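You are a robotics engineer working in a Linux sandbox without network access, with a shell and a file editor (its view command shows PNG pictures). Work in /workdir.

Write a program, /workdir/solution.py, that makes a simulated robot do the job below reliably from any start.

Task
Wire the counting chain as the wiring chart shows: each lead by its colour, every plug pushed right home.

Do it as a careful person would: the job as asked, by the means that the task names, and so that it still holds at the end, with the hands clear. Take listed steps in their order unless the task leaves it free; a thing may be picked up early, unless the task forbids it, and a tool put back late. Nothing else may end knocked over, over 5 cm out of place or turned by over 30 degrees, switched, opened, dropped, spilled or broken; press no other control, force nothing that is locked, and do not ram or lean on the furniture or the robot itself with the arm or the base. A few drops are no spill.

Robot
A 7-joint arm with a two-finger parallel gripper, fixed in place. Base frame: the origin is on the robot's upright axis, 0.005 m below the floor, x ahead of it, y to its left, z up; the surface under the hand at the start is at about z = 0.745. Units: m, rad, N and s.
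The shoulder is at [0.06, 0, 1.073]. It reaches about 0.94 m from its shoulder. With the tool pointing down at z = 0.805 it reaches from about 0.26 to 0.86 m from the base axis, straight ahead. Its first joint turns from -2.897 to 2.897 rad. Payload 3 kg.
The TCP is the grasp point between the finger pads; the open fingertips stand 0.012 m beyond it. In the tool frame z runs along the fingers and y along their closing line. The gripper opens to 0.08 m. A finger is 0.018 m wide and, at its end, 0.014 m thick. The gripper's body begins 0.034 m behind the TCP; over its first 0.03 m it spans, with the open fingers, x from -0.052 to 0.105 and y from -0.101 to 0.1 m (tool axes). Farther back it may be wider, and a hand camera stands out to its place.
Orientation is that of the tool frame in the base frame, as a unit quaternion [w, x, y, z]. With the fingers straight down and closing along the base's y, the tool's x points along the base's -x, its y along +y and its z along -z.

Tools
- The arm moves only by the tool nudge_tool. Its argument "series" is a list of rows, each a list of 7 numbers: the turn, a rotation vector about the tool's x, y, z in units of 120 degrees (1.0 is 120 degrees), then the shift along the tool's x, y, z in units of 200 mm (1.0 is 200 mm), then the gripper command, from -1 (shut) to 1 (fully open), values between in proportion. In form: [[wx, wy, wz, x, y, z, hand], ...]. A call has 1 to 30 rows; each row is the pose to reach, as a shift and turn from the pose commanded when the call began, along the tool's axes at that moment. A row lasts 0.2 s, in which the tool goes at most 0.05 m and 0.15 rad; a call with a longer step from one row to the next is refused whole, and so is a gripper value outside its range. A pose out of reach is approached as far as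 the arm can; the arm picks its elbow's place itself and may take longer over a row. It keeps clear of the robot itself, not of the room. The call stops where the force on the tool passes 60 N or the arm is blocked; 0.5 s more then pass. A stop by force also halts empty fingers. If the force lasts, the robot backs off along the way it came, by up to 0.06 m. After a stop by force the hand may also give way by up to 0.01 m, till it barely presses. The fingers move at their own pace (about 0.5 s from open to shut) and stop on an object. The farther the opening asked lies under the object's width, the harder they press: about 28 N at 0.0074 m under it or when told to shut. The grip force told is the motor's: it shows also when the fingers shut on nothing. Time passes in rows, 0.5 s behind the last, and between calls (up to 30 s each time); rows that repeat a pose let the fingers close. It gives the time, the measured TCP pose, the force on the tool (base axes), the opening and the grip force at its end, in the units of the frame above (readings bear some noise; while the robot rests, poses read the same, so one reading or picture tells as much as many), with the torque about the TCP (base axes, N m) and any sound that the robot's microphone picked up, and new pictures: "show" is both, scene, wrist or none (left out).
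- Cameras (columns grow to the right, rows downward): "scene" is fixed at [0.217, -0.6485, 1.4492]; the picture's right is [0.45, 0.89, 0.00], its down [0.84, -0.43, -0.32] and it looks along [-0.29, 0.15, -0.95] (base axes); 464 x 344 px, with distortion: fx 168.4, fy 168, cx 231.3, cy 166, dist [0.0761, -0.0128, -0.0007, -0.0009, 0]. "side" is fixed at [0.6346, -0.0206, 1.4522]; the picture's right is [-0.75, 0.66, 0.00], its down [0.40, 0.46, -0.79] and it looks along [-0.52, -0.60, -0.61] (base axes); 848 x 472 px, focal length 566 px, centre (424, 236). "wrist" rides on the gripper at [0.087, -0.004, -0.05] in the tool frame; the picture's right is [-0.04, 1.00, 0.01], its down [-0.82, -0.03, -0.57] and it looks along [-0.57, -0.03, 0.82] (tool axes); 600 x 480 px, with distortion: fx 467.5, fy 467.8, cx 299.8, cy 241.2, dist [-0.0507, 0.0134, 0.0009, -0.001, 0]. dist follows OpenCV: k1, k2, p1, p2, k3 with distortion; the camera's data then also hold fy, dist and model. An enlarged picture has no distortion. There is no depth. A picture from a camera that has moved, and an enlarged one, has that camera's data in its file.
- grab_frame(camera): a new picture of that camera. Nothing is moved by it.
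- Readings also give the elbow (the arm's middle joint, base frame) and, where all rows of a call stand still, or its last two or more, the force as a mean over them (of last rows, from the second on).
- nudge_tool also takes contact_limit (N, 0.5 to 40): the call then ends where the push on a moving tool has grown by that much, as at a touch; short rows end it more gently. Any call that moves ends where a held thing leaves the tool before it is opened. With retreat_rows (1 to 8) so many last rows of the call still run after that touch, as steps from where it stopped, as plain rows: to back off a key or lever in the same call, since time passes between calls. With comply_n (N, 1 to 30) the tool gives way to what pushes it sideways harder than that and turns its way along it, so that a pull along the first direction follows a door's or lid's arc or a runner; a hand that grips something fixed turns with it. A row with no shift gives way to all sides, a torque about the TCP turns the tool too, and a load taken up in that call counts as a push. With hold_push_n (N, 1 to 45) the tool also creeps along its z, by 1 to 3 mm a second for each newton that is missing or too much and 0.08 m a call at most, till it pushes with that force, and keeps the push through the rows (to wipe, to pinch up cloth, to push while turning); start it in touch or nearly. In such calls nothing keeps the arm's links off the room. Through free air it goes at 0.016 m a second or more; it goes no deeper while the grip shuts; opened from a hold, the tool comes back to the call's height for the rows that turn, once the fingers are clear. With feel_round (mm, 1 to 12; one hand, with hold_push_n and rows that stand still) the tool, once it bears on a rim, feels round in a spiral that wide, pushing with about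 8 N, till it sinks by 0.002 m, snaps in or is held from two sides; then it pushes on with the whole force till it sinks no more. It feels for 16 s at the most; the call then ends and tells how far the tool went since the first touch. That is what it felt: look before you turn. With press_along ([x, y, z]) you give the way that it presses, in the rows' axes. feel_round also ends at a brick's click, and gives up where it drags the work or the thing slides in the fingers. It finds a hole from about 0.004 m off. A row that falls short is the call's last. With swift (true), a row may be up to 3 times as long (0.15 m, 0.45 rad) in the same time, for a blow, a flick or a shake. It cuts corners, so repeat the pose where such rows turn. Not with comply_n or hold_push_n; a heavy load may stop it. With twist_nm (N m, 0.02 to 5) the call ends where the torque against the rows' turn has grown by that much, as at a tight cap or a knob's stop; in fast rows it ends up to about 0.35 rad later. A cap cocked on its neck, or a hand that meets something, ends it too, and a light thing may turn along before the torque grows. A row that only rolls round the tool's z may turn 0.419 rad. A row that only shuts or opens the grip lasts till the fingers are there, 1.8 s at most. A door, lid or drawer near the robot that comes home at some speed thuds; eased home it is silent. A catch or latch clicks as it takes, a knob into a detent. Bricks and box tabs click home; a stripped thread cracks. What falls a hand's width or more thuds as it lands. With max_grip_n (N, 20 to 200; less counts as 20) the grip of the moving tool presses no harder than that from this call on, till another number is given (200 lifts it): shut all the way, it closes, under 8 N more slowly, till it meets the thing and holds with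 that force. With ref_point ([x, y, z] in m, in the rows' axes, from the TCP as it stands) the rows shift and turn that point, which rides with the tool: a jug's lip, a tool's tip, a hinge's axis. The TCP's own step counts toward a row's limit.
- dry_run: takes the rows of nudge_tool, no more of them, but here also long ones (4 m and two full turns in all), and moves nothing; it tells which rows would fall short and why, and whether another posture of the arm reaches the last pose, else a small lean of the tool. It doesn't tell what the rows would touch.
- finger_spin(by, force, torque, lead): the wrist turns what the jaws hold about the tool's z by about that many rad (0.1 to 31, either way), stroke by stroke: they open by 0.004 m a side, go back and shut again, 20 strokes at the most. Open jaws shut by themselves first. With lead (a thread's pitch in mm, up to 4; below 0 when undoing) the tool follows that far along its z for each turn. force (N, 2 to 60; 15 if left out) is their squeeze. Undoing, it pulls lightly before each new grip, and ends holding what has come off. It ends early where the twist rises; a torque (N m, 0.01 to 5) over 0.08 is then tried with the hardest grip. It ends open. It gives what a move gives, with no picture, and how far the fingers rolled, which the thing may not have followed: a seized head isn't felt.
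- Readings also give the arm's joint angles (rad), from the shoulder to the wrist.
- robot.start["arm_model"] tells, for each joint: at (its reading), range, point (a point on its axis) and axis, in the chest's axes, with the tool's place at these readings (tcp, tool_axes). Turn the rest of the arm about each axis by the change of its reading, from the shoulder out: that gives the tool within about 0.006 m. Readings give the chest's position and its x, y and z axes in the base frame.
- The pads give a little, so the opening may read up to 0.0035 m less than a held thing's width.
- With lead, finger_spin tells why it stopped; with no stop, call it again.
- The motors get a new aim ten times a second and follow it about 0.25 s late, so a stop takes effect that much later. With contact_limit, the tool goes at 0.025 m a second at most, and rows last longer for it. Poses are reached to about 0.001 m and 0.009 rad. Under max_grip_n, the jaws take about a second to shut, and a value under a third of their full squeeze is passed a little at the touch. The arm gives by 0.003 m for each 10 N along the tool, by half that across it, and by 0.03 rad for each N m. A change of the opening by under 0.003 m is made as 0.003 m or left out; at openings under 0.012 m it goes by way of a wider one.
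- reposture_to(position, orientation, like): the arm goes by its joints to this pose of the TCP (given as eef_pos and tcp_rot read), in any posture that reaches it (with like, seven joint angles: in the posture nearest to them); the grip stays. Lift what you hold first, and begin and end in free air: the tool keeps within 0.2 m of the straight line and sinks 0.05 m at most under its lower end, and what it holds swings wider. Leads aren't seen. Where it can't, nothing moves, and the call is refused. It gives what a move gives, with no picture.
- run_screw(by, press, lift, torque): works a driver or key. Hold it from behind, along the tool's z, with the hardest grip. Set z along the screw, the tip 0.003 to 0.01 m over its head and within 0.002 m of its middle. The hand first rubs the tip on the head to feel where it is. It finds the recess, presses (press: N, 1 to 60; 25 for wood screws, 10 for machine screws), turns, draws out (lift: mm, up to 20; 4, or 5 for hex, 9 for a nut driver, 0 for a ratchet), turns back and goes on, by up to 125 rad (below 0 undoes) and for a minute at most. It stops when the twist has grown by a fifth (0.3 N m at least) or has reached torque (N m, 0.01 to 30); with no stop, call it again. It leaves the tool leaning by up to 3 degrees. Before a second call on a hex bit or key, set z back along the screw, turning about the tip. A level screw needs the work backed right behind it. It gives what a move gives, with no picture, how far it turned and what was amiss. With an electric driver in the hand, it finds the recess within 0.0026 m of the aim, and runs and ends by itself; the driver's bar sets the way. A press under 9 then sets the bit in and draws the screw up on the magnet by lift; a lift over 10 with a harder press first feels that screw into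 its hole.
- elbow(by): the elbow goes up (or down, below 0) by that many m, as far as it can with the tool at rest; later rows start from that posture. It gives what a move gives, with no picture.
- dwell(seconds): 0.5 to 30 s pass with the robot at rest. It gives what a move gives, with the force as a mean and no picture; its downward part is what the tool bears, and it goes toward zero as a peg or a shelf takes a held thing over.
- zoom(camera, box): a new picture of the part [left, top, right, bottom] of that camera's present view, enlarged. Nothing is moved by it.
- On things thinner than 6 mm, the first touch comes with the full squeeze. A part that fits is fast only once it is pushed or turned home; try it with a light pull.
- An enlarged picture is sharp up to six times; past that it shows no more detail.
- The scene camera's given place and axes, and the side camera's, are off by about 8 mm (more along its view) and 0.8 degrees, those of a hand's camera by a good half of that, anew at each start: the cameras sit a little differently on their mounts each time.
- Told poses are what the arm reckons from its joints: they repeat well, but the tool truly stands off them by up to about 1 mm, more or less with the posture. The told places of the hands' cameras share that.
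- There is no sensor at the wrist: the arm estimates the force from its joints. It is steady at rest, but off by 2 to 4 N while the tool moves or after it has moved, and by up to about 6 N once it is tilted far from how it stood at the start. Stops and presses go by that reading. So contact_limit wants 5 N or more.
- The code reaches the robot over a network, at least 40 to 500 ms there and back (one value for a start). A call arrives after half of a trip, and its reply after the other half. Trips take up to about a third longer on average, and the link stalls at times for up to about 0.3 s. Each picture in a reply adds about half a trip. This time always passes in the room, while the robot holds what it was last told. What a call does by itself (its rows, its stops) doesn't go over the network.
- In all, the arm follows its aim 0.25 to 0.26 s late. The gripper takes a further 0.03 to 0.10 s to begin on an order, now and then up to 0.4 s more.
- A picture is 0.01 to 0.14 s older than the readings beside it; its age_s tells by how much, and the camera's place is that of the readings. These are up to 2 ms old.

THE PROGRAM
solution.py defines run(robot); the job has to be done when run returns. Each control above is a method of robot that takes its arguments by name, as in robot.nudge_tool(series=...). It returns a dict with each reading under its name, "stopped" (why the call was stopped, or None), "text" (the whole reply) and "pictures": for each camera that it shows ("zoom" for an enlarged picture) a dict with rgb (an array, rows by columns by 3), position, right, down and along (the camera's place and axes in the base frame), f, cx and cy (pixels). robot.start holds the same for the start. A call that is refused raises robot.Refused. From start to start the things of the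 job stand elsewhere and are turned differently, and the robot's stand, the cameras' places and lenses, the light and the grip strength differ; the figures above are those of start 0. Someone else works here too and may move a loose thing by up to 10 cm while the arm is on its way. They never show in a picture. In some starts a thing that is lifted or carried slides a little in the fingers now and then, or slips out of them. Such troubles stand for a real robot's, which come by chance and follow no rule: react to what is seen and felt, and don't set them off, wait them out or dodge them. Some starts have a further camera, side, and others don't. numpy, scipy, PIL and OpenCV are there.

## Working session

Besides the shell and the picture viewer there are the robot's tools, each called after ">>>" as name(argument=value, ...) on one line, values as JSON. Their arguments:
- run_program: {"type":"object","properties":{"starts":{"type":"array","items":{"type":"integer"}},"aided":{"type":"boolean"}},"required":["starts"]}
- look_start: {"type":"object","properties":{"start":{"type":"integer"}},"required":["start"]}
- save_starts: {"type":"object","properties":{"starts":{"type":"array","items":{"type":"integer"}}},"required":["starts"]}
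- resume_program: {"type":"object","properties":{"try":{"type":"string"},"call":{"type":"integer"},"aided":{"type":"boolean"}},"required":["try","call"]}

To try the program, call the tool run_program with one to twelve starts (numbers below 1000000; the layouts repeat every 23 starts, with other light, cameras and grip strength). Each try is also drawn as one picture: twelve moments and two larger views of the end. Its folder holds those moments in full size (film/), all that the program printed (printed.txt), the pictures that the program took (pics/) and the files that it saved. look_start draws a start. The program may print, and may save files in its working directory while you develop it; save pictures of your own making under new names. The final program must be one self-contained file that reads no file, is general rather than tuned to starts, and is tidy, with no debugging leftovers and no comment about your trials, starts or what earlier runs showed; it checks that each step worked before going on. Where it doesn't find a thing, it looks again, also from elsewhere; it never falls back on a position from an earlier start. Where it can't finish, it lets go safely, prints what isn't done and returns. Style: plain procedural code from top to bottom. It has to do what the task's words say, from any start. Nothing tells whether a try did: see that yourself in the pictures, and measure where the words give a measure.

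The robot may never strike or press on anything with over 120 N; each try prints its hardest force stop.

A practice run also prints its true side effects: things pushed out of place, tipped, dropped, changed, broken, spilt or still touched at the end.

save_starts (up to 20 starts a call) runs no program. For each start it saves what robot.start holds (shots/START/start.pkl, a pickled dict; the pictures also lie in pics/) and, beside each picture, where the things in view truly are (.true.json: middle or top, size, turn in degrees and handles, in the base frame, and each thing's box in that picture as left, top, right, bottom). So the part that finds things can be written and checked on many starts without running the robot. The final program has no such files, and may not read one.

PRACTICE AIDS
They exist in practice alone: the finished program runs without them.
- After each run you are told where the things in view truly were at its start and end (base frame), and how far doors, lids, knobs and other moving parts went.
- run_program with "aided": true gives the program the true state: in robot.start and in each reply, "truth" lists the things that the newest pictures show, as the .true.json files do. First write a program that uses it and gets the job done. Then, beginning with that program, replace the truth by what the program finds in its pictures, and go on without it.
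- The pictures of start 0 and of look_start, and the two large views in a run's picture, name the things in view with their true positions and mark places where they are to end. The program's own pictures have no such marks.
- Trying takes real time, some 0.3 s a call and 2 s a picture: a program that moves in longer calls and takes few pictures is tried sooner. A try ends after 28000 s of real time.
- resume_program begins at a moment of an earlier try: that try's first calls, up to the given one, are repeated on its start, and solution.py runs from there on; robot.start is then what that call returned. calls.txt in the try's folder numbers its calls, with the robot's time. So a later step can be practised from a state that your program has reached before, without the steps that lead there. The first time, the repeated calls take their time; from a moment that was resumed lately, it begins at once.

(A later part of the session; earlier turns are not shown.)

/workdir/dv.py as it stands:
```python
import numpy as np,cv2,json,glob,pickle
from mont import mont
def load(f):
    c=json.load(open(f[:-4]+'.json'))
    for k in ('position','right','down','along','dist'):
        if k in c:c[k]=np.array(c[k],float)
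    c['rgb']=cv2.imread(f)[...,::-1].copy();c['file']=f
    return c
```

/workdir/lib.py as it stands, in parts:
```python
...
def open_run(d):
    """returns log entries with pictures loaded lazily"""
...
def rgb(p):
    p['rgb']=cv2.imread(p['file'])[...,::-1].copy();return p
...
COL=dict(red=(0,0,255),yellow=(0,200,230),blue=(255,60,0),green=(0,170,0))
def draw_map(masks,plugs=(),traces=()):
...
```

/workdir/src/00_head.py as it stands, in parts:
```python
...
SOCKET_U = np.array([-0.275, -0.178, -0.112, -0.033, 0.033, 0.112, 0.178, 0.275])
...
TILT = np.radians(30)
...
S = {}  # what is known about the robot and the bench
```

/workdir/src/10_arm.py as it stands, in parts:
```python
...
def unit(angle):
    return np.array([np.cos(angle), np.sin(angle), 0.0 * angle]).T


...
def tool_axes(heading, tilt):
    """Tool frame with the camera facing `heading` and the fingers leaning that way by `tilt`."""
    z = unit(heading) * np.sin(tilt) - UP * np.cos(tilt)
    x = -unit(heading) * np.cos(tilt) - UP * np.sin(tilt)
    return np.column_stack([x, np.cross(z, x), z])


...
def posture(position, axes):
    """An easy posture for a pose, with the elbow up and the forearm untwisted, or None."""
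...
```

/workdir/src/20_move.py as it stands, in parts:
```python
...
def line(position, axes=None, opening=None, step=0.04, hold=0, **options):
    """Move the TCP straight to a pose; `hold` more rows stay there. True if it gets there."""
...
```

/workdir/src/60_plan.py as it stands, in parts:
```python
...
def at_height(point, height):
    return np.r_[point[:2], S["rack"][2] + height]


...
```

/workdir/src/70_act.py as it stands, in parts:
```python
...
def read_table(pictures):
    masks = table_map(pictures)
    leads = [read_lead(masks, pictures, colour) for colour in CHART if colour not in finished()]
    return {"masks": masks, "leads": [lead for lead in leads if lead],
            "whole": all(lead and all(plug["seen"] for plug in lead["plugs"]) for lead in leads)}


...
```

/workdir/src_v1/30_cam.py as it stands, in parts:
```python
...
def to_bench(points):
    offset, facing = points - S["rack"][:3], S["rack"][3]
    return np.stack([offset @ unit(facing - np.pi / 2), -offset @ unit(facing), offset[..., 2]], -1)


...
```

```bash
cd /workdir && cat src_v1/60_plan.py | sed -n 60,215p; cat src_v1/90_run.py; cat story.py t_plan.py judge.py lib.py
```

```text
def repeats(kind, point):
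    return sum(done == kind and np.linalg.norm((place - point)[:2]) < 0.015 for done, place in S["tried"])


# ---------------------------------------------------------------- choosing what to do

def grasp_heading(plug, margin):
    """The heading in which the leaning hand can take this plug off the table, or None."""
    position = at_height(grip_point(plug), touch_height(TILT))
    for heading in plug["heading"] + np.radians([0, -6, 6, -12, 12]):
        axes = tool_axes(heading, TILT)
        if (abs(wrap(heading - S["rack"][3])) < 2.5 and hand_room(position, axes, PLUG_OPENING) > margin
                and -2.2 < wrap(heading - bearing(position))
                and all(posture(at_height(position, w), axes) is not None for w in (0.01, SAFE_HEIGHT))):
            return heading
    return None


def crowding(bench, plug):
    """From 0 to 1: how much lies where the fingers and the camera go to take this plug."""
    everything, plugs = others(bench, plug, plug["cable"][:16])
    point, span = grip_point(plug), PLUG_OPENING / 2 + 0.015
    area = (patch(everything, point, plug["heading"], (-0.008, 0.012), (-span, span))
            + patch(plugs, point, plug["heading"], (-0.012, 0.018), (-span, span))
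            + patch(plugs, point, plug["heading"], (-0.12, -0.1), (-0.016, 0.016)))
    return min(1.0, area / 50)


def overlaid(bench, plug):
    """How heavily the leads that cross over this plug's cable count, those near the plug the most."""
    spots = cells(plug["cable"])[None]
    own = sample(bench["masks"][plug["colour"]], spots)[0]
    total = 0.0
    for colour, mask in bench["masks"].items():
        under = np.flatnonzero((sample(mask, spots)[0] > 0.4) & (own < 0.5))
        if colour != plug["colour"] and len(under):
            total += max(0.2, 1 - under[0] * 0.005 / 0.3)
    return total


def cable_grips(bench, plug):
    """Ways to take hold of a plug's cable, the best first: (cost, index on the cable, heading, tilt, opening)."""
    cable = plug["cable"]
    last = min(len(cable) - (28 if plug["anchor"] is not None else 5), 66)
    grips = []
    everything, _ = others(bench, plug, cable)
    own = bench["masks"][plug["colour"]]
    for index in range(3, last, 2):
        point, course = cable[index], cable[index - 2] - cable[index + 2]
        if sample(cv2.dilate(own, np.ones((3, 3))), cells(cable[None, index - 1:index + 2])).min() < 0.5:
            continue
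        base = 10 * abs(index * 0.005 - 0.03) + 1.5 * repeats("draw", point)
        best = []
        for slant in np.radians([0, -20, 20, -35, 35, -50, 50, -60, 60, -70, 70]):
            for tilt, half_finger in ((0.0, 0.009), (0.45, 0.005)):
                opening = 2 * (0.007 + half_finger * abs(np.sin(slant))) / np.cos(slant)
                for flip in (0, np.pi):
                    heading = np.arctan2(course[1], course[0]) + slant + flip
                    position, axes = at_height(point, touch_height(tilt)), tool_axes(heading, tilt)
                    if (opening > 0.08 or abs(wrap(heading - S["rack"][3])) > 1.9
                            or hand_room(position, axes, opening) < 0.005):
                        continue
                    along, inner = (-half_finger - 0.002, half_finger + 0.003), opening / 2
                    area = (patch(everything, point, heading, along, (-inner - 0.017, inner + 0.017))
                            + patch(own, point, heading, along, (inner, inner + 0.015))
                            + patch(own, point, heading, along, (-inner - 0.015, -inner)))
                    cost = base + 1.2 * slant ** 2 + tilt + 0.1 * flip + 4 * min(1.0, area / 50)
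                    best.append((cost, index, heading, tilt, opening))
        grips += sorted(best)[:2]
    return sorted(grips)


def plan_draw(bench, plug):
    """The best way to draw a plug by its cable to where it can be taken: (cost, grip, end point, end heading)."""
    cable, facing = plug["cable"], S["rack"][3]
    everything, _ = others(bench, plug, cable)
    free = cv2.distanceTransform((everything < 0.5).astype(np.uint8), cv2.DIST_L2, 3) / 1000
    shifts = np.array([length * unit(facing + turn) for length in np.arange(0.04, 0.27, 0.02)
                       for turn in np.radians(np.arange(0, 360, 15))])
    outline = hand_outline(PLUG_OPENING)
    plans = []
    for grip in cable_grips(bench, plug):
        cost, index, heading, tilt, opening = grip
        if len(plans) == 8:
            break
        if any(posture(at_height(cable[index], w), tool_axes(heading, tilt)) is None for w in (0.01, SAFE_HEIGHT)):
            continue
        # Each link of the cable follows the one before it; the last link is the plug.
        links = np.vstack([cable[index:1:-2], at_height(plug["place"] - TAIL * plug_axis(plug), 0.002),
                           at_height(plug["place"], 0.002)])
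        lengths = np.linalg.norm(np.diff(links, axis=0), axis=1)
        chain = np.repeat(links[:, None], len(shifts), 1)
        for _ in range(25):
            chain[0] += shifts / 25
            for i, length in enumerate(lengths):
                gap = chain[i] - chain[i + 1]
                chain[i + 1] += gap * np.maximum(0, 1 - length / (np.linalg.norm(gap, axis=1, keepdims=True) + 1e-9))
        pointing = chain[-1] - chain[-2]
        headings = np.arctan2(pointing[:, 1], pointing[:, 0])
        spots = chain[-1] - pointing * GRIP_BACK / TAIL + 0.013 * UP
        room = clearance(np.array([spot + outline @ tool_axes(h, TILT).T for spot, h in zip(spots, headings)]))
        space = sample(free, cells(np.stack([spots, chain[-1], chain[0]])))
        radius = np.linalg.norm((spots - S["shoulder"])[:, :2], axis=1)
        u, v, _ = to_bench(chain[0]).T
        backward = (links[1] - links[0]) / lengths[0]
        costs = (cost + 3 * ramp(room, 0.03, 0.0) + 20 * np.maximum(-room, 0)
                 + 2 * ramp(space[0], 0.032, 0.012) + ramp(space[1], 0.02, 0.008) + 0.4 * ramp(space[2], 0.025, 0.01)
                 + 3 * ramp(np.abs(wrap(headings - facing)), 1.0, 2.4) + 3 * ramp(radius, 0.74, 0.82)
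                 + 3 * ramp(radius, 0.48, 0.38) + 5 * np.linalg.norm(shifts, axis=1)
                 + 2 * ramp(shifts @ backward / np.linalg.norm(shifts, axis=1), 0.0, 0.7)
                 + 3 * ramp(np.linalg.norm(chain[-1] - links[-1], axis=1), 0.025, 0.01))
        costs[(np.abs(u) > 0.42) | (v > 0.38)] = np.inf
        if plug["anchor"] is not None:
            costs[np.linalg.norm(chain[0] - plug["anchor"], axis=1) > CABLE - index * 0.005 - 0.04] = np.inf
        for choice in np.argsort(costs)[:25]:
            end, course = chain[0, choice], chain[min(2, len(lengths)), choice] - chain[0, choice]
            turn = wrap(2 * (np.arctan2(course[1], course[0]) - heading)) / 2
            way = [(at_height(cable[index] + part * shifts[choice], 0.025), tool_axes(heading + part ** 2 * turn, tilt))
                   for part in np.linspace(0.125, 1, 8)]
            if (np.isfinite(costs[choice]) and abs(wrap(heading + turn - facing)) < 1.9
                    and all(hand_room(*pose, 0.02) > 0.005 for pose in way) and posture(*way[-1]) is not None):
                plans.append((costs[choice], grip, end, heading + turn))
                break
    return min(plans, key=lambda plan: plan[0], default=None)


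def choose_step(bench):
    """The next thing to do: (plug, None) to plug it in, (plug, plan) to draw it clear first, or None."""
    ready, awkward = [], []
    for plug in bench["plugs"]:
        crowded = crowding(bench, plug)
        failures = repeats("plug", plug["place"])
        reachable = grasp_heading(plug, 0.007) is not None
        if reachable and failures < 3:
            cost = (4 * to_bench(plug["place"])[1] + overlaid(bench, plug) + plug["folding"]
                    - 0.5 * (plug["anchor"] is not None) + 8 * crowded + 4 * failures)
            ready.append((crowded > 0.25 or failures > 0, cost, plug))
        if not reachable or crowded > 0.25 or failures:
            awkward.append(plug)
        plug["cornered"] = not reachable and to_bench(plug["place"])[1] < 0.1
        dbg(plug["colour"], plug["socket"], to_bench(plug["place"])[:2], round(np.degrees(wrap(plug["heading"] - S["rack"][3]))), 'reach', reachable, 'crowd', float(crowded), 'fail', failures, 'cable', len(plug["cable"]), 'cost', float(cost) if reachable and failures < 3 else None)
    ready.sort(key=lambda entry: entry[:2])
    # Plugs close under the rack come out first, while no plugged cable hangs over them.
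    urgent = [plug for plug in awkward if plug["cornered"] and S["drawn"].count(plug["socket"]) < 1]
    for group, limit in ((urgent, 6.0), ([] if ready and not ready[0][0] else awkward, np.inf)):
        plans = [(plug, plan_draw(bench, plug)) for plug in group]
        plans = [(plan[0] + overlaid(bench, plug) + 1.5 * S["drawn"].count(plug["socket"]), plug, plan)
                 for plug, plan in plans if plan is not None and plan[0] < limit]
        if plans:
            cost, plug, plan = min(plans, key=lambda entry: entry[0])
            if group is urgent or not ready or cost < ready[0][1] + 2:
                return plug, plan
    return (ready[0][2], None) if ready else None


def run(robot):
    begin(robot)
    if not find_rack():
        print("Not done: the instruments weren't found, so no lead is plugged in.")
        return
    S["chart"] = dict(zip(HUES, CHART_ROWS))
    feel_table(survey_table())
    for _ in range(30):
        bench = survey_table()
        step = choose_step(bench)
        if step is None:
            break
        plug, plan = step
        dbg('STEP', plug["colour"], plug["socket"], *([] if plan is None else ['draw cost', float(plan[0]), 's', plan[1][1] * 5, 'from', to_bench(plug["cable"][plan[1][1]])[:2], 'head', round(np.degrees(wrap(plan[1][2] - S["rack"][3]))), 'tilt', plan[1][3], 'open', float(plan[1][4]), 'to', to_bench(plan[2])[:2], round(np.degrees(wrap(plan[3] - S["rack"][3])))]))
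        if plan is None:
            plug_in(plug)
        else:
            draw_clear(plug, plan)
    for colour, sockets in S["chart"].items():
        for socket in sockets:
            if socket not in S["plugged"]:
                print(f"Not done: the {colour} lead isn't in {SOCKETS[socket]}.")
from lib import *
import re
def story(d,lo=0,hi=9999):
    L,pics=open_run(d);steps={};n=0
    for l in open(d+'/dev.txt'):
        if l[0].isdigit():n=int(l.split()[0])
        if '# STEP' in l:steps[n]=l[10:].strip()
    groups=[];prev=None
    for p in pics:
        if 'overview' in p['stack']:
            if prev is None or 'overview' not in prev['stack'] or prev['call'] in steps or p['call']-prev['call']>6:groups.append([])
            groups[-1].append(p)
        prev=p
    ims=[]
    for g in groups:
        c=g[-1]['call']
        if not lo<=c<=hi or (c not in steps and g is not groups[-1]):continue
        m=table_map([rgb(p) for p in g]);im=draw_map(m);s=steps.get(c,'end')
        q=[np.array(eval(x)) for x in re.findall(r'\[[^\]]*\]',s)]
        if len(q)>=2:cv2.arrowedLine(im,*[(x*1000+[620,0]).round().astype(int) for x in q[:2]],(0,0,0),2,tipLength=.1)
        im=im[:450,130:1110].copy()
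        for u in SOCKET_U: cv2.circle(im,(int(u*1000+490),0),8,(0,0,0),-1)
        cv2.line(im,(0,200),(980,200),(200,200,200),1);cv2.rectangle(im,(0,0),(979,449),(0,0,0),2)
        cv2.putText(im,f"{d.split('start')[1]}/{c} {s[:13]}",(10,435),0,1.3,(0,0,0),2)
        ims.append(cv2.resize(cv2.erode(im,np.ones((2,2))),None,fx=.36,fy=.36,interpolation=cv2.INTER_AREA))
        for p in g:p.pop('leads');p.pop('rgb')
    return ims
ims=[]
for a in sys.argv[1:]:
    a=a.split(':');ims+=story(a[0],*map(int,a[1:]))
while len(ims)%5: ims.append(ims[0]*0+255)
cv2.imwrite('v/a.png',np.vstack([np.hstack(ims[i:i+5]) for i in range(0,len(ims),5)]))
from lib import *
ims=[]
for a in sys.argv[1:]:
    d,c,*pl=a.split(':');L,pics=open_run(glob.glob(f'runs/{d}')[0])
    S["plugged"], S["tried"], S["drawn"]=set(map(int,pl[0])) if pl else set(), [], []
    ps=[rgb(p) for p in pics if p['call']<=int(c)][-2:]
    t=time.time();b=read_table(ps);t1=time.time();st=choose_step(b)
    print(a,st and (st[0],st[1]['colour'],st[1].get('socket'),st[1].get('cost'),st[1].get('s'),st[1].get('guess')),round(t1-t,1),round(time.time()-t1,1))
    im=draw_map(b['masks'],[p for l in b['leads'] for p in l['plugs']],[l['cable'] for l in b['leads']])
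    if st and 'end' in st[1]:
        p=st[1];cv2.arrowedLine(im,*cells(np.array([p['point'],p['end']])).round().astype(int),(0,0,0),2,tipLength=.05)
        print('   head',np.degrees([wrap(p['heading']-S['rack'][3]),p['turn']]).round(),p['tilt'],p['opening'])
        for (q,h) in p['guess']:cv2.circle(im,cells(on_bench(*q,0)).round().astype(int),8,(255,0,255),2)
    ims.append(cv2.resize(im[:450,120:1120],None,fx=.5,fy=.5,interpolation=cv2.INTER_AREA))
while len(ims)%3: ims.append(ims[0]*0+255)
cv2.imwrite('v/a.png',np.vstack([np.hstack(ims[i:i+3]) for i in range(0,len(ims),3)]))
from lib import *
# seated positions from the last truth of aided runs, in the program's rack frame
for d in sys.argv[1:]:
    L,pics=open_run(d);T={}
    for p in pics[-2:]:
        for t in p['truth'] or []:
            if 'plug' in t['name']:
                b=to_bench(np.array(t['centre']));k=abs(SOCKET_U-b[0]).argmin();T[k,t['name'][0]]=((b-[SOCKET_U[k],0,0])*1000).round(1).tolist()
    print(d,' '.join(f'{k}{c}{v}' for (k,c),v in sorted(T.items())))
import glob,pickle,json,sys,time
from dv import load,mont
for _f in sorted(glob.glob('/workdir/src/[0-8]*.py')): exec(compile(open(_f).read(),_f,'exec'))
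def setup(s):
    S['model']={k:np.array(v,float) for k,v in s['arm_model'].items()};S['chest']=np.array(s['chest position']);S['chest_axes']=np.array(s['chest axes']).T
    S['shoulder']=S['chest']+S['model']['point'][0];S['home']=np.array(s['eef_pos']);S['mount']=np.zeros(6)
import os
def open_run(d):
    """returns log entries with pictures loaded lazily"""
    L=pickle.load(open(d+'/log.pkl','rb'));S.clear();S.update(L['S'])
    fs=[f for f in sorted(glob.glob(d+'/pics/*_wrist.png')) if not f.endswith('/000_wrist.png')]
    pics=[];k=0
    for i,(name,kw,r,st) in enumerate(L['log']):
        if 'tcp_rot' in r: tool=Rotation.from_quat(np.roll(r['tcp_rot'],-1)).as_matrix()
        if 'wrist' in r['pictures']:
            if k<len(fs):pics.append(dict(r['pictures']['wrist'],file=fs[k],on_hand=True,tool=tool,call=i+1,stack=st,truth=r.get('truth')))
            k+=1
    return L,pics
def rgb(p):
    p['rgb']=cv2.imread(p['file'])[...,::-1].copy();return p
def dbg(*a,quiet=False):quiet or print('   #',*[np.round(x,4).tolist() if isinstance(x,(np.ndarray,float)) else x for x in a])
COL=dict(red=(0,0,255),yellow=(0,200,230),blue=(255,60,0),green=(0,170,0))
def draw_map(masks,plugs=(),traces=()):
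    im=np.full(MAP_U.shape+(3,),255.)
    for k,m in masks.items(): im=im*(1-m[...,None])+m[...,None]*COL[k]
    im=im.astype(np.uint8)
    for p in plugs:
        a,b=cells(np.array([p['place']-.019*plug_axis(p),p['place']+.022*plug_axis(p)])).round().astype(int)
        cv2.arrowedLine(im,a,b,(0,0,0),1,tipLength=.3)
    for t in traces:
        for q in cells(t).round().astype(int)[::2]:cv2.circle(im,q,1,(0,0,0),-1)
    return im
```

```bash
cd /workdir && ls runs shots v; ls shots/0 shots/0/pics; cat shots/0/pics/*scene*.true.json | head -c 5000; nproc; free -g
```

```text
runs:
003_start0
004_start0
005_start0
006_start0
006_start11
006_start7
007_start1
007_start10
007_start12
007_start2
007_start3
007_start4
007_start5
007_start6
007_start8
007_start9
008_start13
008_start14
008_start15
008_start16
008_start17
008_start18
008_start19
008_start20
008_start21
008_start22
009_start0
009_start22
009_start3
010_start0
010_start15
010_start17
010_start22
010_start3
010_start9

shots:
0
1
10
11
12
13
14
15
16
17
18
19
2
20
21
22
23
24
25
3
4
46
47
5
6
7
8
9

v:
a.jpg
a.png
b.jpg
c.jpg
cs.pkl
shots/0:
pics
start.pkl

shots/0/pics:
000_scene.json
000_scene.png
000_scene.true.json
000_side.json
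000_side.png
000_side.true.json
000_wrist.json
000_wrist.png
000_wrist.true.json
{"time_s": 0.0, "things": [{"name": "red lead", "centre": [0.113, -0.612, 0.748], "corners": [[0.305, -0.624, 0.752], [-0.079, -0.608, 0.752], [-0.079, -0.608, 0.752], [0.305, -0.624, 0.752]], "top_z": 0.752, "box": [207, 158, 246, 242]}, {"name": "red plug", "centre": [0.331, -0.614, 0.752], "size": [0.014, 0.014, 0.042], "yaw": 136.0, "tilt": 90, "foot_top_z": [0.745, 0.759], "box": [245, 241, 257, 253]}, {"name": "red plug", "centre": [-0.106, -0.614, 0.752], "size": [0.014, 0.014, 0.042], "yaw": 100.0, "tilt": 90, "foot_top_z": [0.745, 0.759], "box": [199, 150, 207, 158]}, {"name": "yellow lead", "centre": [0.219, -0.669, 0.748], "corners": [[0.416, -0.655, 0.752], [0.416, -0.655, 0.752], [0.023, -0.684, 0.752], [0.023, -0.684, 0.752]], "top_z": 0.752, "box": [200, 185, 254, 278]}, {"name": "yellow plug", "centre": [0.444, -0.653, 0.752], "size": [0.014, 0.014, 0.042], "yaw": -94.0, "tilt": 90, "foot_top_z": [0.745, 0.759], "box": [253, 277, 263, 293]}, {"name": "yellow plug", "centre": [-0.005, -0.686, 0.752], "size": [0.014, 0.014, 0.042], "yaw": -115.0, "tilt": 90, "foot_top_z": [0.745, 0.759], "box": [194, 175, 201, 186]}, {"name": "blue lead", "centre": [0.131, -0.441, 0.748], "corners": [[0.327, -0.454, 0.752], [-0.066, -0.428, 0.752], [-0.066, -0.428, 0.752], [0.327, -0.454, 0.752]], "top_z": 0.752, "box": [242, 143, 287, 225]}, {"name": "blue plug", "centre": [0.355, -0.456, 0.752], "size": [0.014, 0.014, 0.042], "yaw": 71.0, "tilt": 90, "foot_top_z": [0.745, 0.759], "box": [285, 225, 294, 239]}, {"name": "blue plug", "centre": [-0.094, -0.425, 0.752], "size": [0.014, 0.014, 0.042], "yaw": -99.0, "tilt": 90, "foot_top_z": [0.745, 0.759], "box": [238, 134, 243, 143]}, {"name": "green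 lead", "centre": [0.283, -0.564, 0.748], "corners": [[0.478, -0.546, 0.752], [0.478, -0.546, 0.752], [0.099, -0.622, 0.752], [0.099, -0.622, 0.752]], "top_z": 0.752, "box": [222, 194, 290, 279]}, {"name": "green plug", "centre": [0.505, -0.544, 0.752], "size": [0.014, 0.014, 0.042], "yaw": -125.0, "tilt": 90, "foot_top_z": [0.745, 0.759], "box": [289, 278, 300, 295]}, {"name": "green plug", "centre": [0.074, -0.633, 0.752], "size": [0.014, 0.014, 0.042], "yaw": -157.0, "tilt": 89, "foot_top_z": [0.745, 0.76], "box": [212, 186, 223, 195]}]}2
               total        used        free      shared  buff/cache   available
Mem:               3           0           3           0           0           3
Swap:              0           0           0
```

View /workdir/start0/pics/000_side.png

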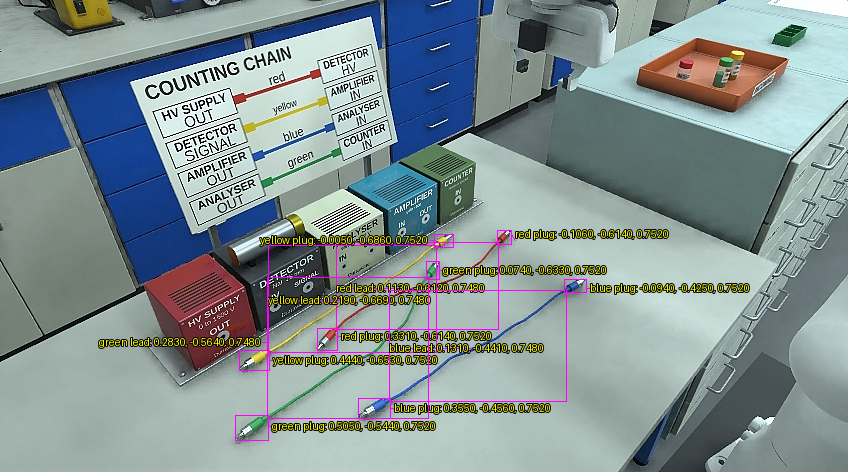

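```bash
cd /workdir && cat t_ov.py | head -40; cat > t_all.py <<'EOF'
from lib import *
ims=[];out={}
for k in range(23):
    d=sorted(glob.glob(f'runs/00[678]_start{k}'))[-1]
    L,pics=open_run(d)
    ps=[rgb(p) for p in pics if 'overview' in p['stack'] or 'survey_table' in p['stack']][:2]
    S["plugged"], S["tried"], S["drawn"]=set(), [], []
    b=read_table(ps)
    out[k]=dict(S={a:v for a,v in S.items()},leads=b['leads'],masks={c:(m*255).astype(np.uint8) for c,m in b['masks'].items()})
    im=draw_map(b['masks'],[p for l in b['leads'] for p in l['plugs']])
    im=im[:450,130:1110].copy()
    for u,c in zip(SOCKET_U,'red red yellow blue green yellow blue green'.split()): cv2.circle(im,(int(u*1000+490),0),10,COL[c],-1)
    cv2.line(im,(0,200),(980,200),(200,200,200),1);cv2.line(im,(0,100),(980,100),(200,200,200),1);cv2.rectangle(im,(0,0),(979,449),(0,0,0),2)
    cv2.putText(im,f"{k} {b['whole']}",(10,435),0,1.3,(0,0,0),2)
    ims.append(cv2.resize(cv2.erode(im,np.ones((2,2))),None,fx=.45,fy=.45,interpolation=cv2.INTER_AREA))
while len(ims)%4: ims.append(ims[0]*0+255)
cv2.imwrite('v/all.png',np.vstack([np.hstack(ims[i:i+4]) for i in range(0,len(ims),4)]))
pickle.dump(out,open('v/all.pkl','wb'))
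EOF
time python3 t_all.py
```

```text
from lib import *
ims=[];lab=[]
for i in range(23):
    d=sorted(glob.glob(f'runs/00[678]_start{i}'))[-1]
    L,pics=open_run(d)
    T=json.load(open(f'shots/{i}/pics/000_side.true.json'))['things']
    P=np.array([t['centre'] for t in T if 'plug' in t['name']]);B=to_bench(P)
    ok=[posture(on_bench(u,0.022,0.052),tool_axes(S['rack'][3],np.radians(30))) is not None for u in SOCKET_U]
    print(i,'sh',to_bench(S['shoulder'])[:2].round(3),'r0 %.3f'%np.linalg.norm((on_bench(-.275,.026,0)-S['shoulder'])[:2]),'w %.1f'%(1000*np.median(B[:,2])),'v',(np.sort(B[:,1])*1000).astype(int),all(ok))
    u,v=np.meshgrid(np.arange(-.42,.42,.002),np.arange(-.02,.42,.002))
    W=on_bench(u,v,.005);a,b=[sample(rgb(p)['rgb'],project(p,W)) for p in pics[-2:]]
    im=np.where((u>0)[...,None],a,b)
    ims.append(im[...,::-1].copy());lab.append(i)
cv2.imwrite('v/a.jpg',mont(ims,4,None,lab))
real	0m6.029s
user	0m5.740s
sys	0m0.376s
```

View /workdir/v/all.png

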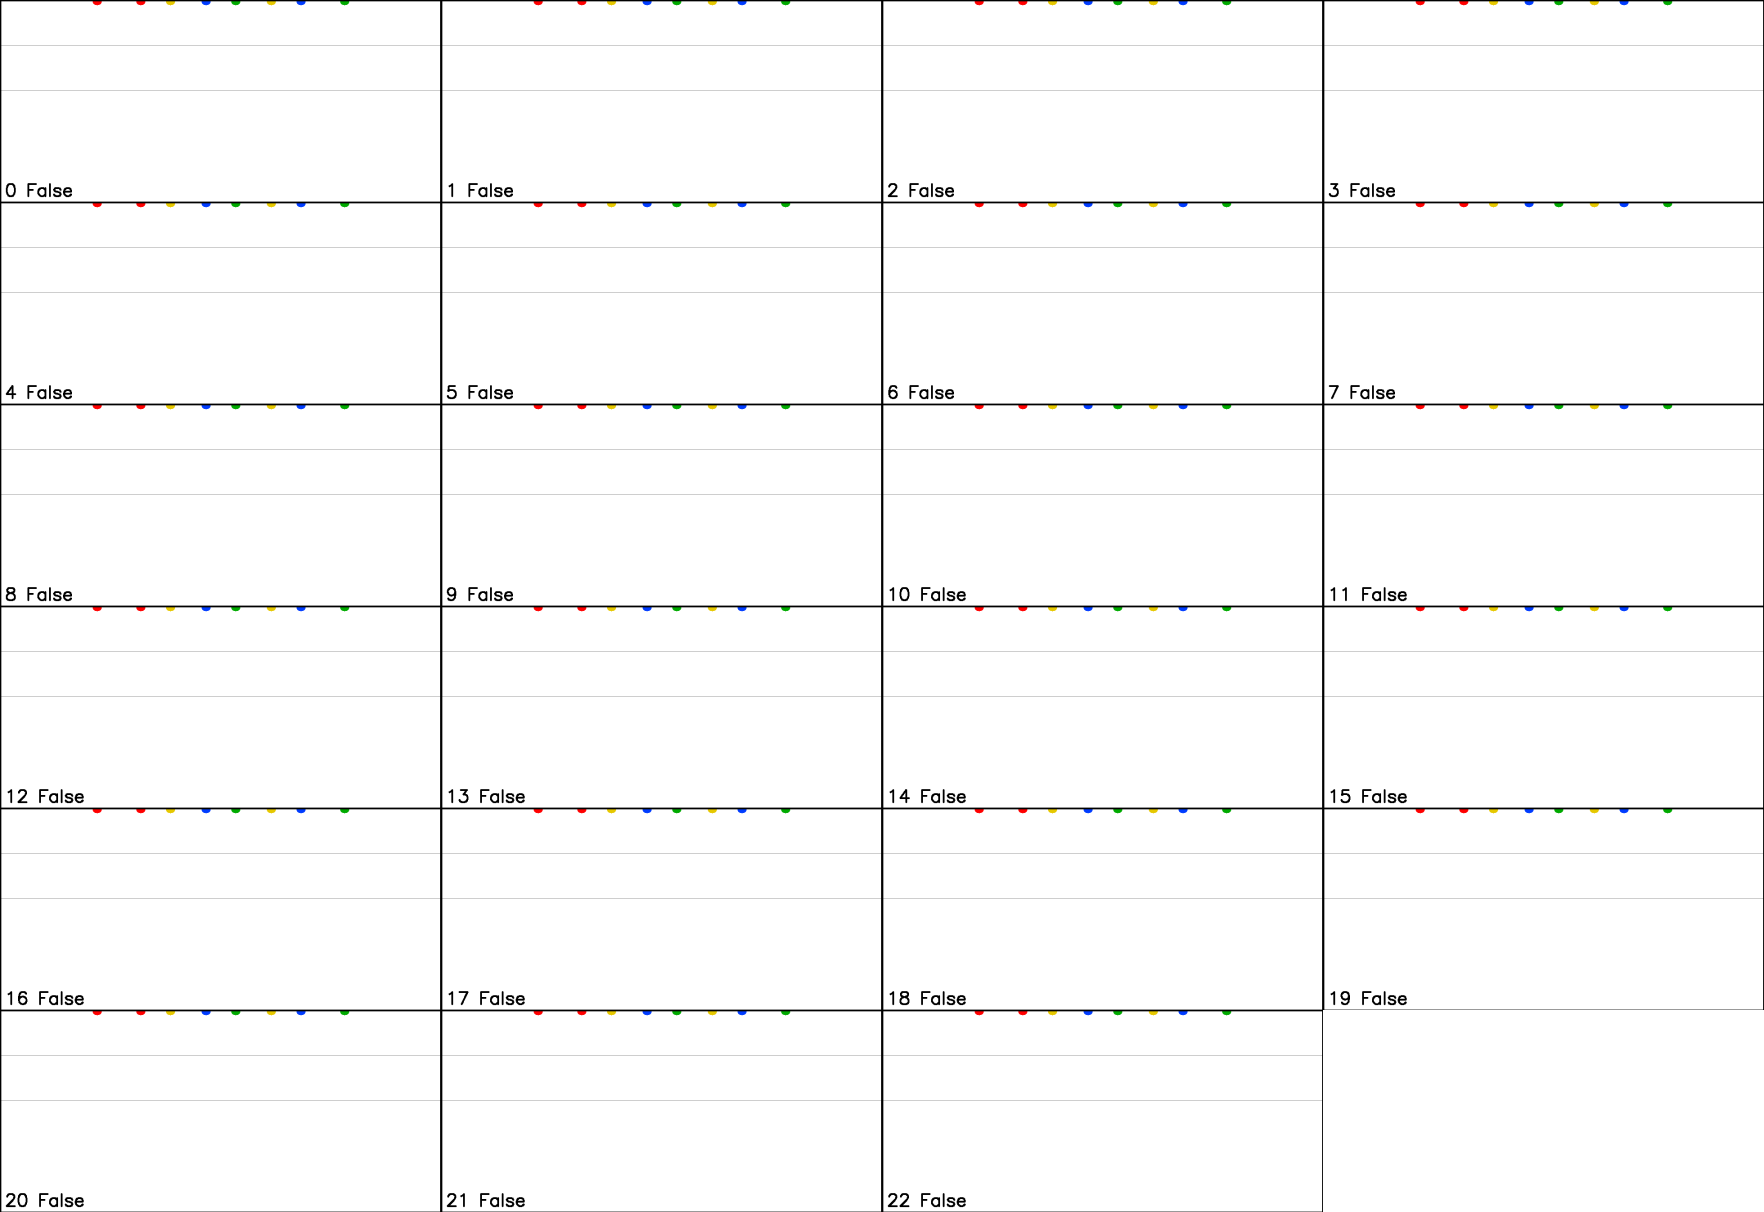

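```bash
cd /workdir && sed -i "s/ps=\[rgb(p) for p in pics if .*/ps=[rgb(p) for p in pics[-2:]]/" t_all.py && time python3 t_all.py
```

```text
real	0m23.931s
user	0m24.115s
sys	0m0.905s
```

View /workdir/v/all.png

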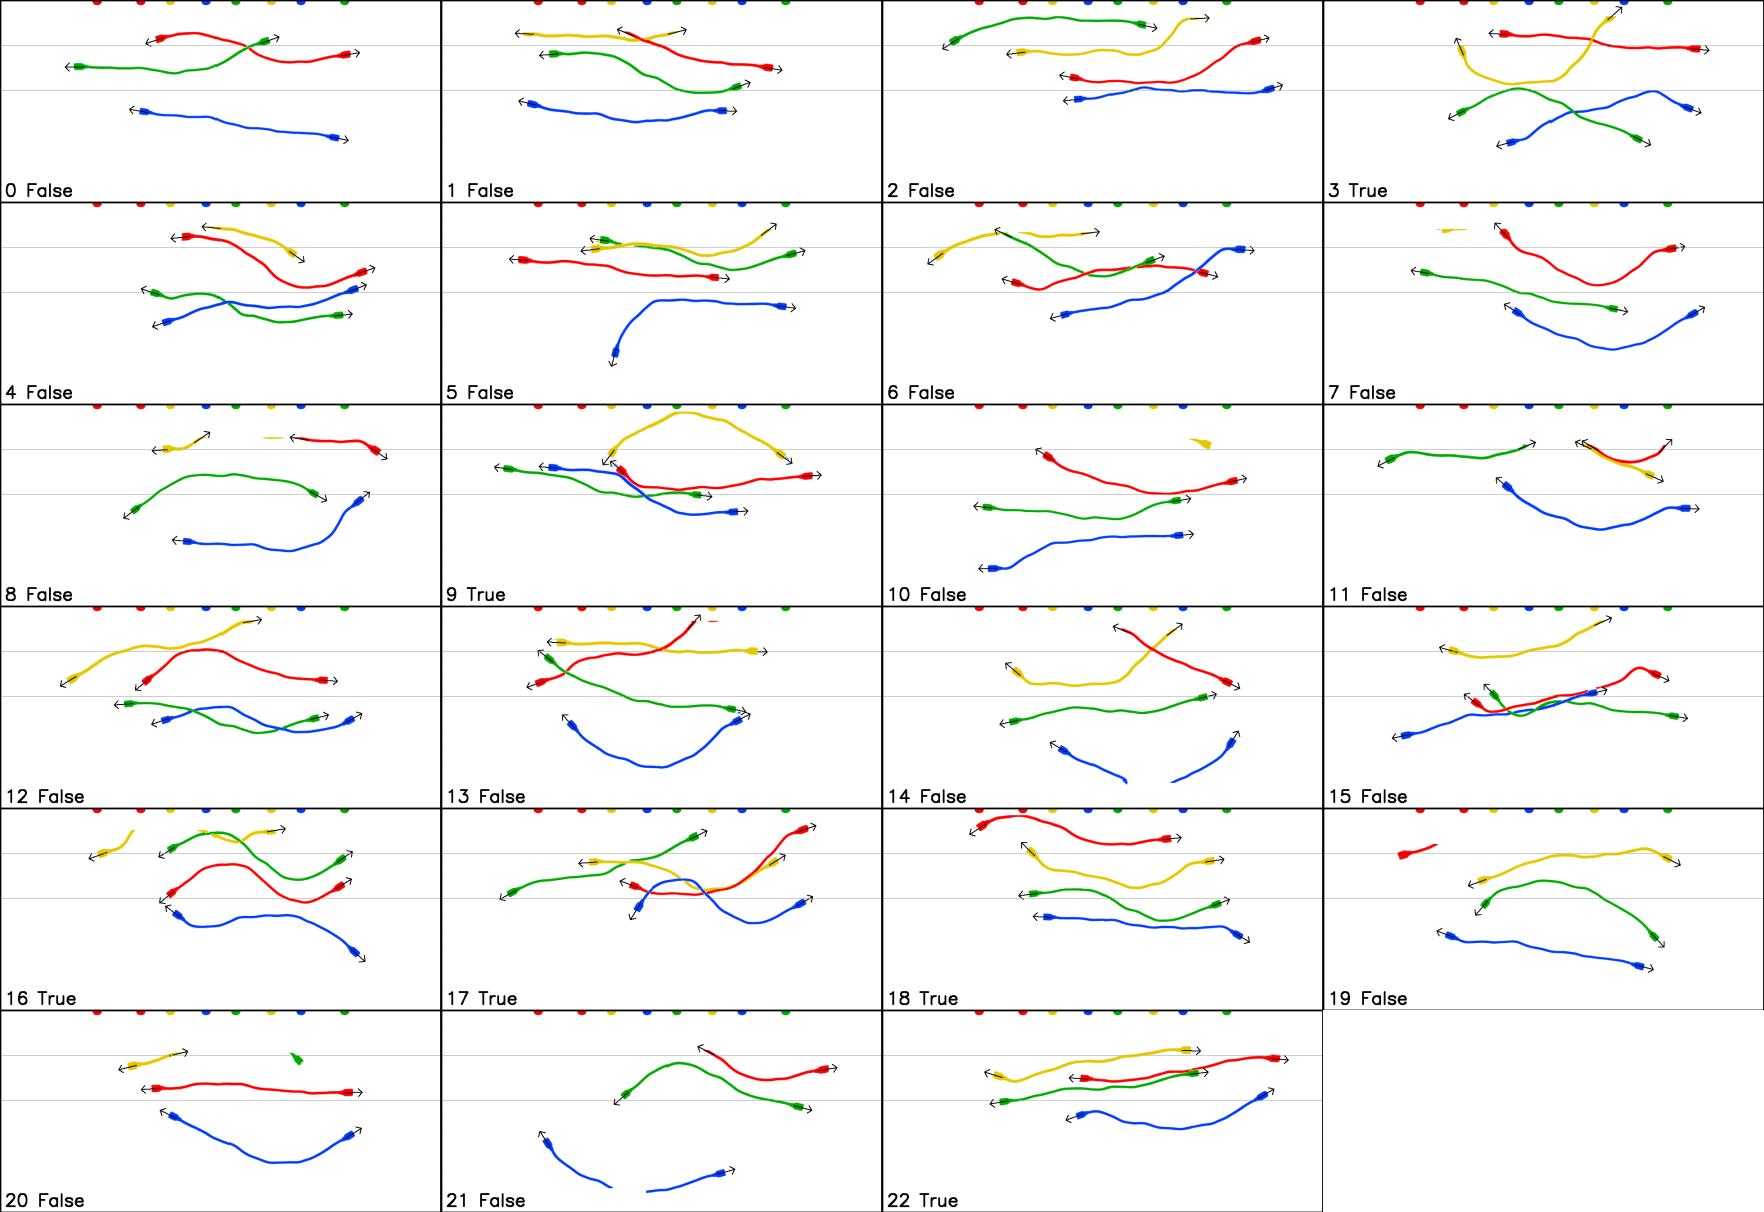

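```bash
cd /workdir && sed -i "s/^ims=\[\];out={}/ims=[];out={}\nexec(open('src\/50_leads.py').read().replace('< 1.2 * in_tool','< 12 * in_tool'))\nimport lib;lib.table_map=table_map/" t_all.py && time python3 t_all.py
```

```text
real	0m24.661s
user	0m25.222s
sys	0m1.021s
```

View /workdir/v/all.png

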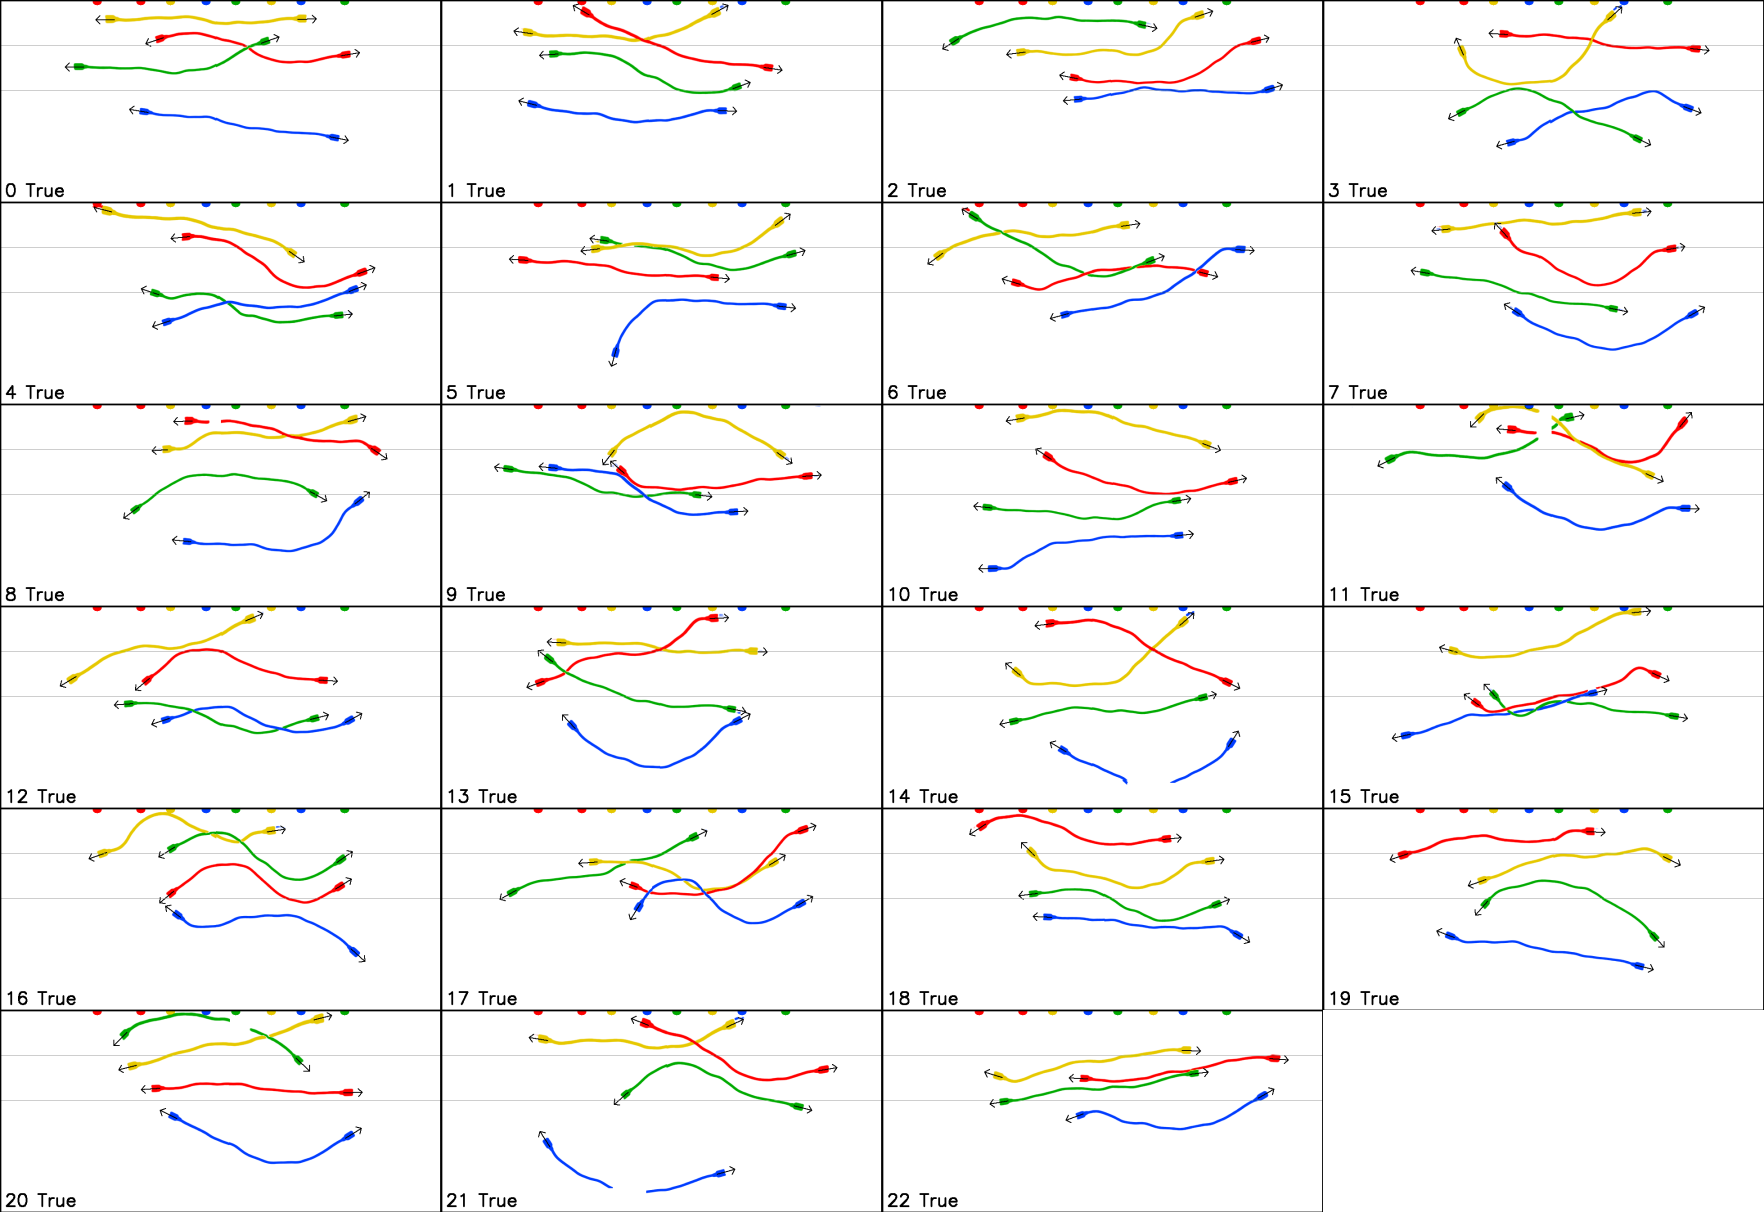

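```bash
cd /workdir && cat > t_r.py <<'EOF'
from lib import *
A=pickle.load(open('v/all.pkl','rb'))
for k in A:
    S.update(A[k]['S']);print(k,to_bench(S['shoulder']).round(2),end='; ')
print()
S.update(A[0]['S']);print(S['model']['range'].T)
az=S['rack'][3]
for h in (0.015,0.14,0.3,0.4,0.49):
  print('h',h)
  for d in (-120,-80,-40,0,40,80,120):
    print('%5d'%d,''.join('#' if posture(at_height(S['shoulder']+r*unit(az),h),tool_axes(az+np.radians(d),TILT)) is not None else '.' for r in np.arange(0.3,0.86,0.025)))
EOF
time python3 t_r.py
```

```text
0 [0.08 0.72 0.33]; 1 [0.09 0.75 0.33]; 2 [0.08 0.72 0.33]; 3 [0.2  0.69 0.32]; 4 [0.22 0.7  0.33]; 5 [0.18 0.72 0.33]; 6 [0.21 0.69 0.32]; 7 [0.16 0.72 0.33]; 8 [0.17 0.72 0.32]; 9 [0.2  0.7  0.33]; 10 [0.18 0.67 0.34]; 11 [0.1  0.76 0.32]; 12 [0.14 0.73 0.34]; 13 [0.23 0.69 0.34]; 14 [0.22 0.68 0.34]; 15 [0.17 0.69 0.34]; 16 [0.12 0.73 0.33]; 17 [0.09 0.73 0.33]; 18 [0.12 0.7  0.32]; 19 [0.17 0.72 0.32]; 20 [0.14 0.74 0.34]; 21 [0.1  0.73 0.33]; 22 [0.21 0.68 0.33]; 
[[-2.86234 -1.72788 -2.86234  0.10472 -2.86234 -0.57596 -3.64774]
 [ 2.86234  1.72788  2.86234  3.03687  2.86234  3.12414  2.07694]]
h 0.015
 -120 ##################.....
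  -80 #####################..
  -40 ..#####################
    0 .........##############
   40 ..#####################
   80 #####################..
  120 ##################.....
h 0.14
 -120 ##################.....
  -80 #####################..
  -40 #.#####################
    0 ....###################
   40 ...####################
   80 #####################..
  120 ##################.....
h 0.3
 -120 ##################.....
  -80 #####################..
  -40 ..#####################
    0 ....###################
   40 ..#####################
   80 #####################..
  120 ##################.....
h 0.4
 -120 ################.......
  -80 ####################...
  -40 ######################.
    0 #######################
   40 ######################.
   80 ####################...
  120 ################.......
h 0.49
 -120 ##############.........
  -80 ##################.....
  -40 #####################..
    0 ######################.
   40 #####################..
   80 ##################.....
  120 ##############.........
real	0m11.292s
user	0m11.205s
sys	0m0.083s
```

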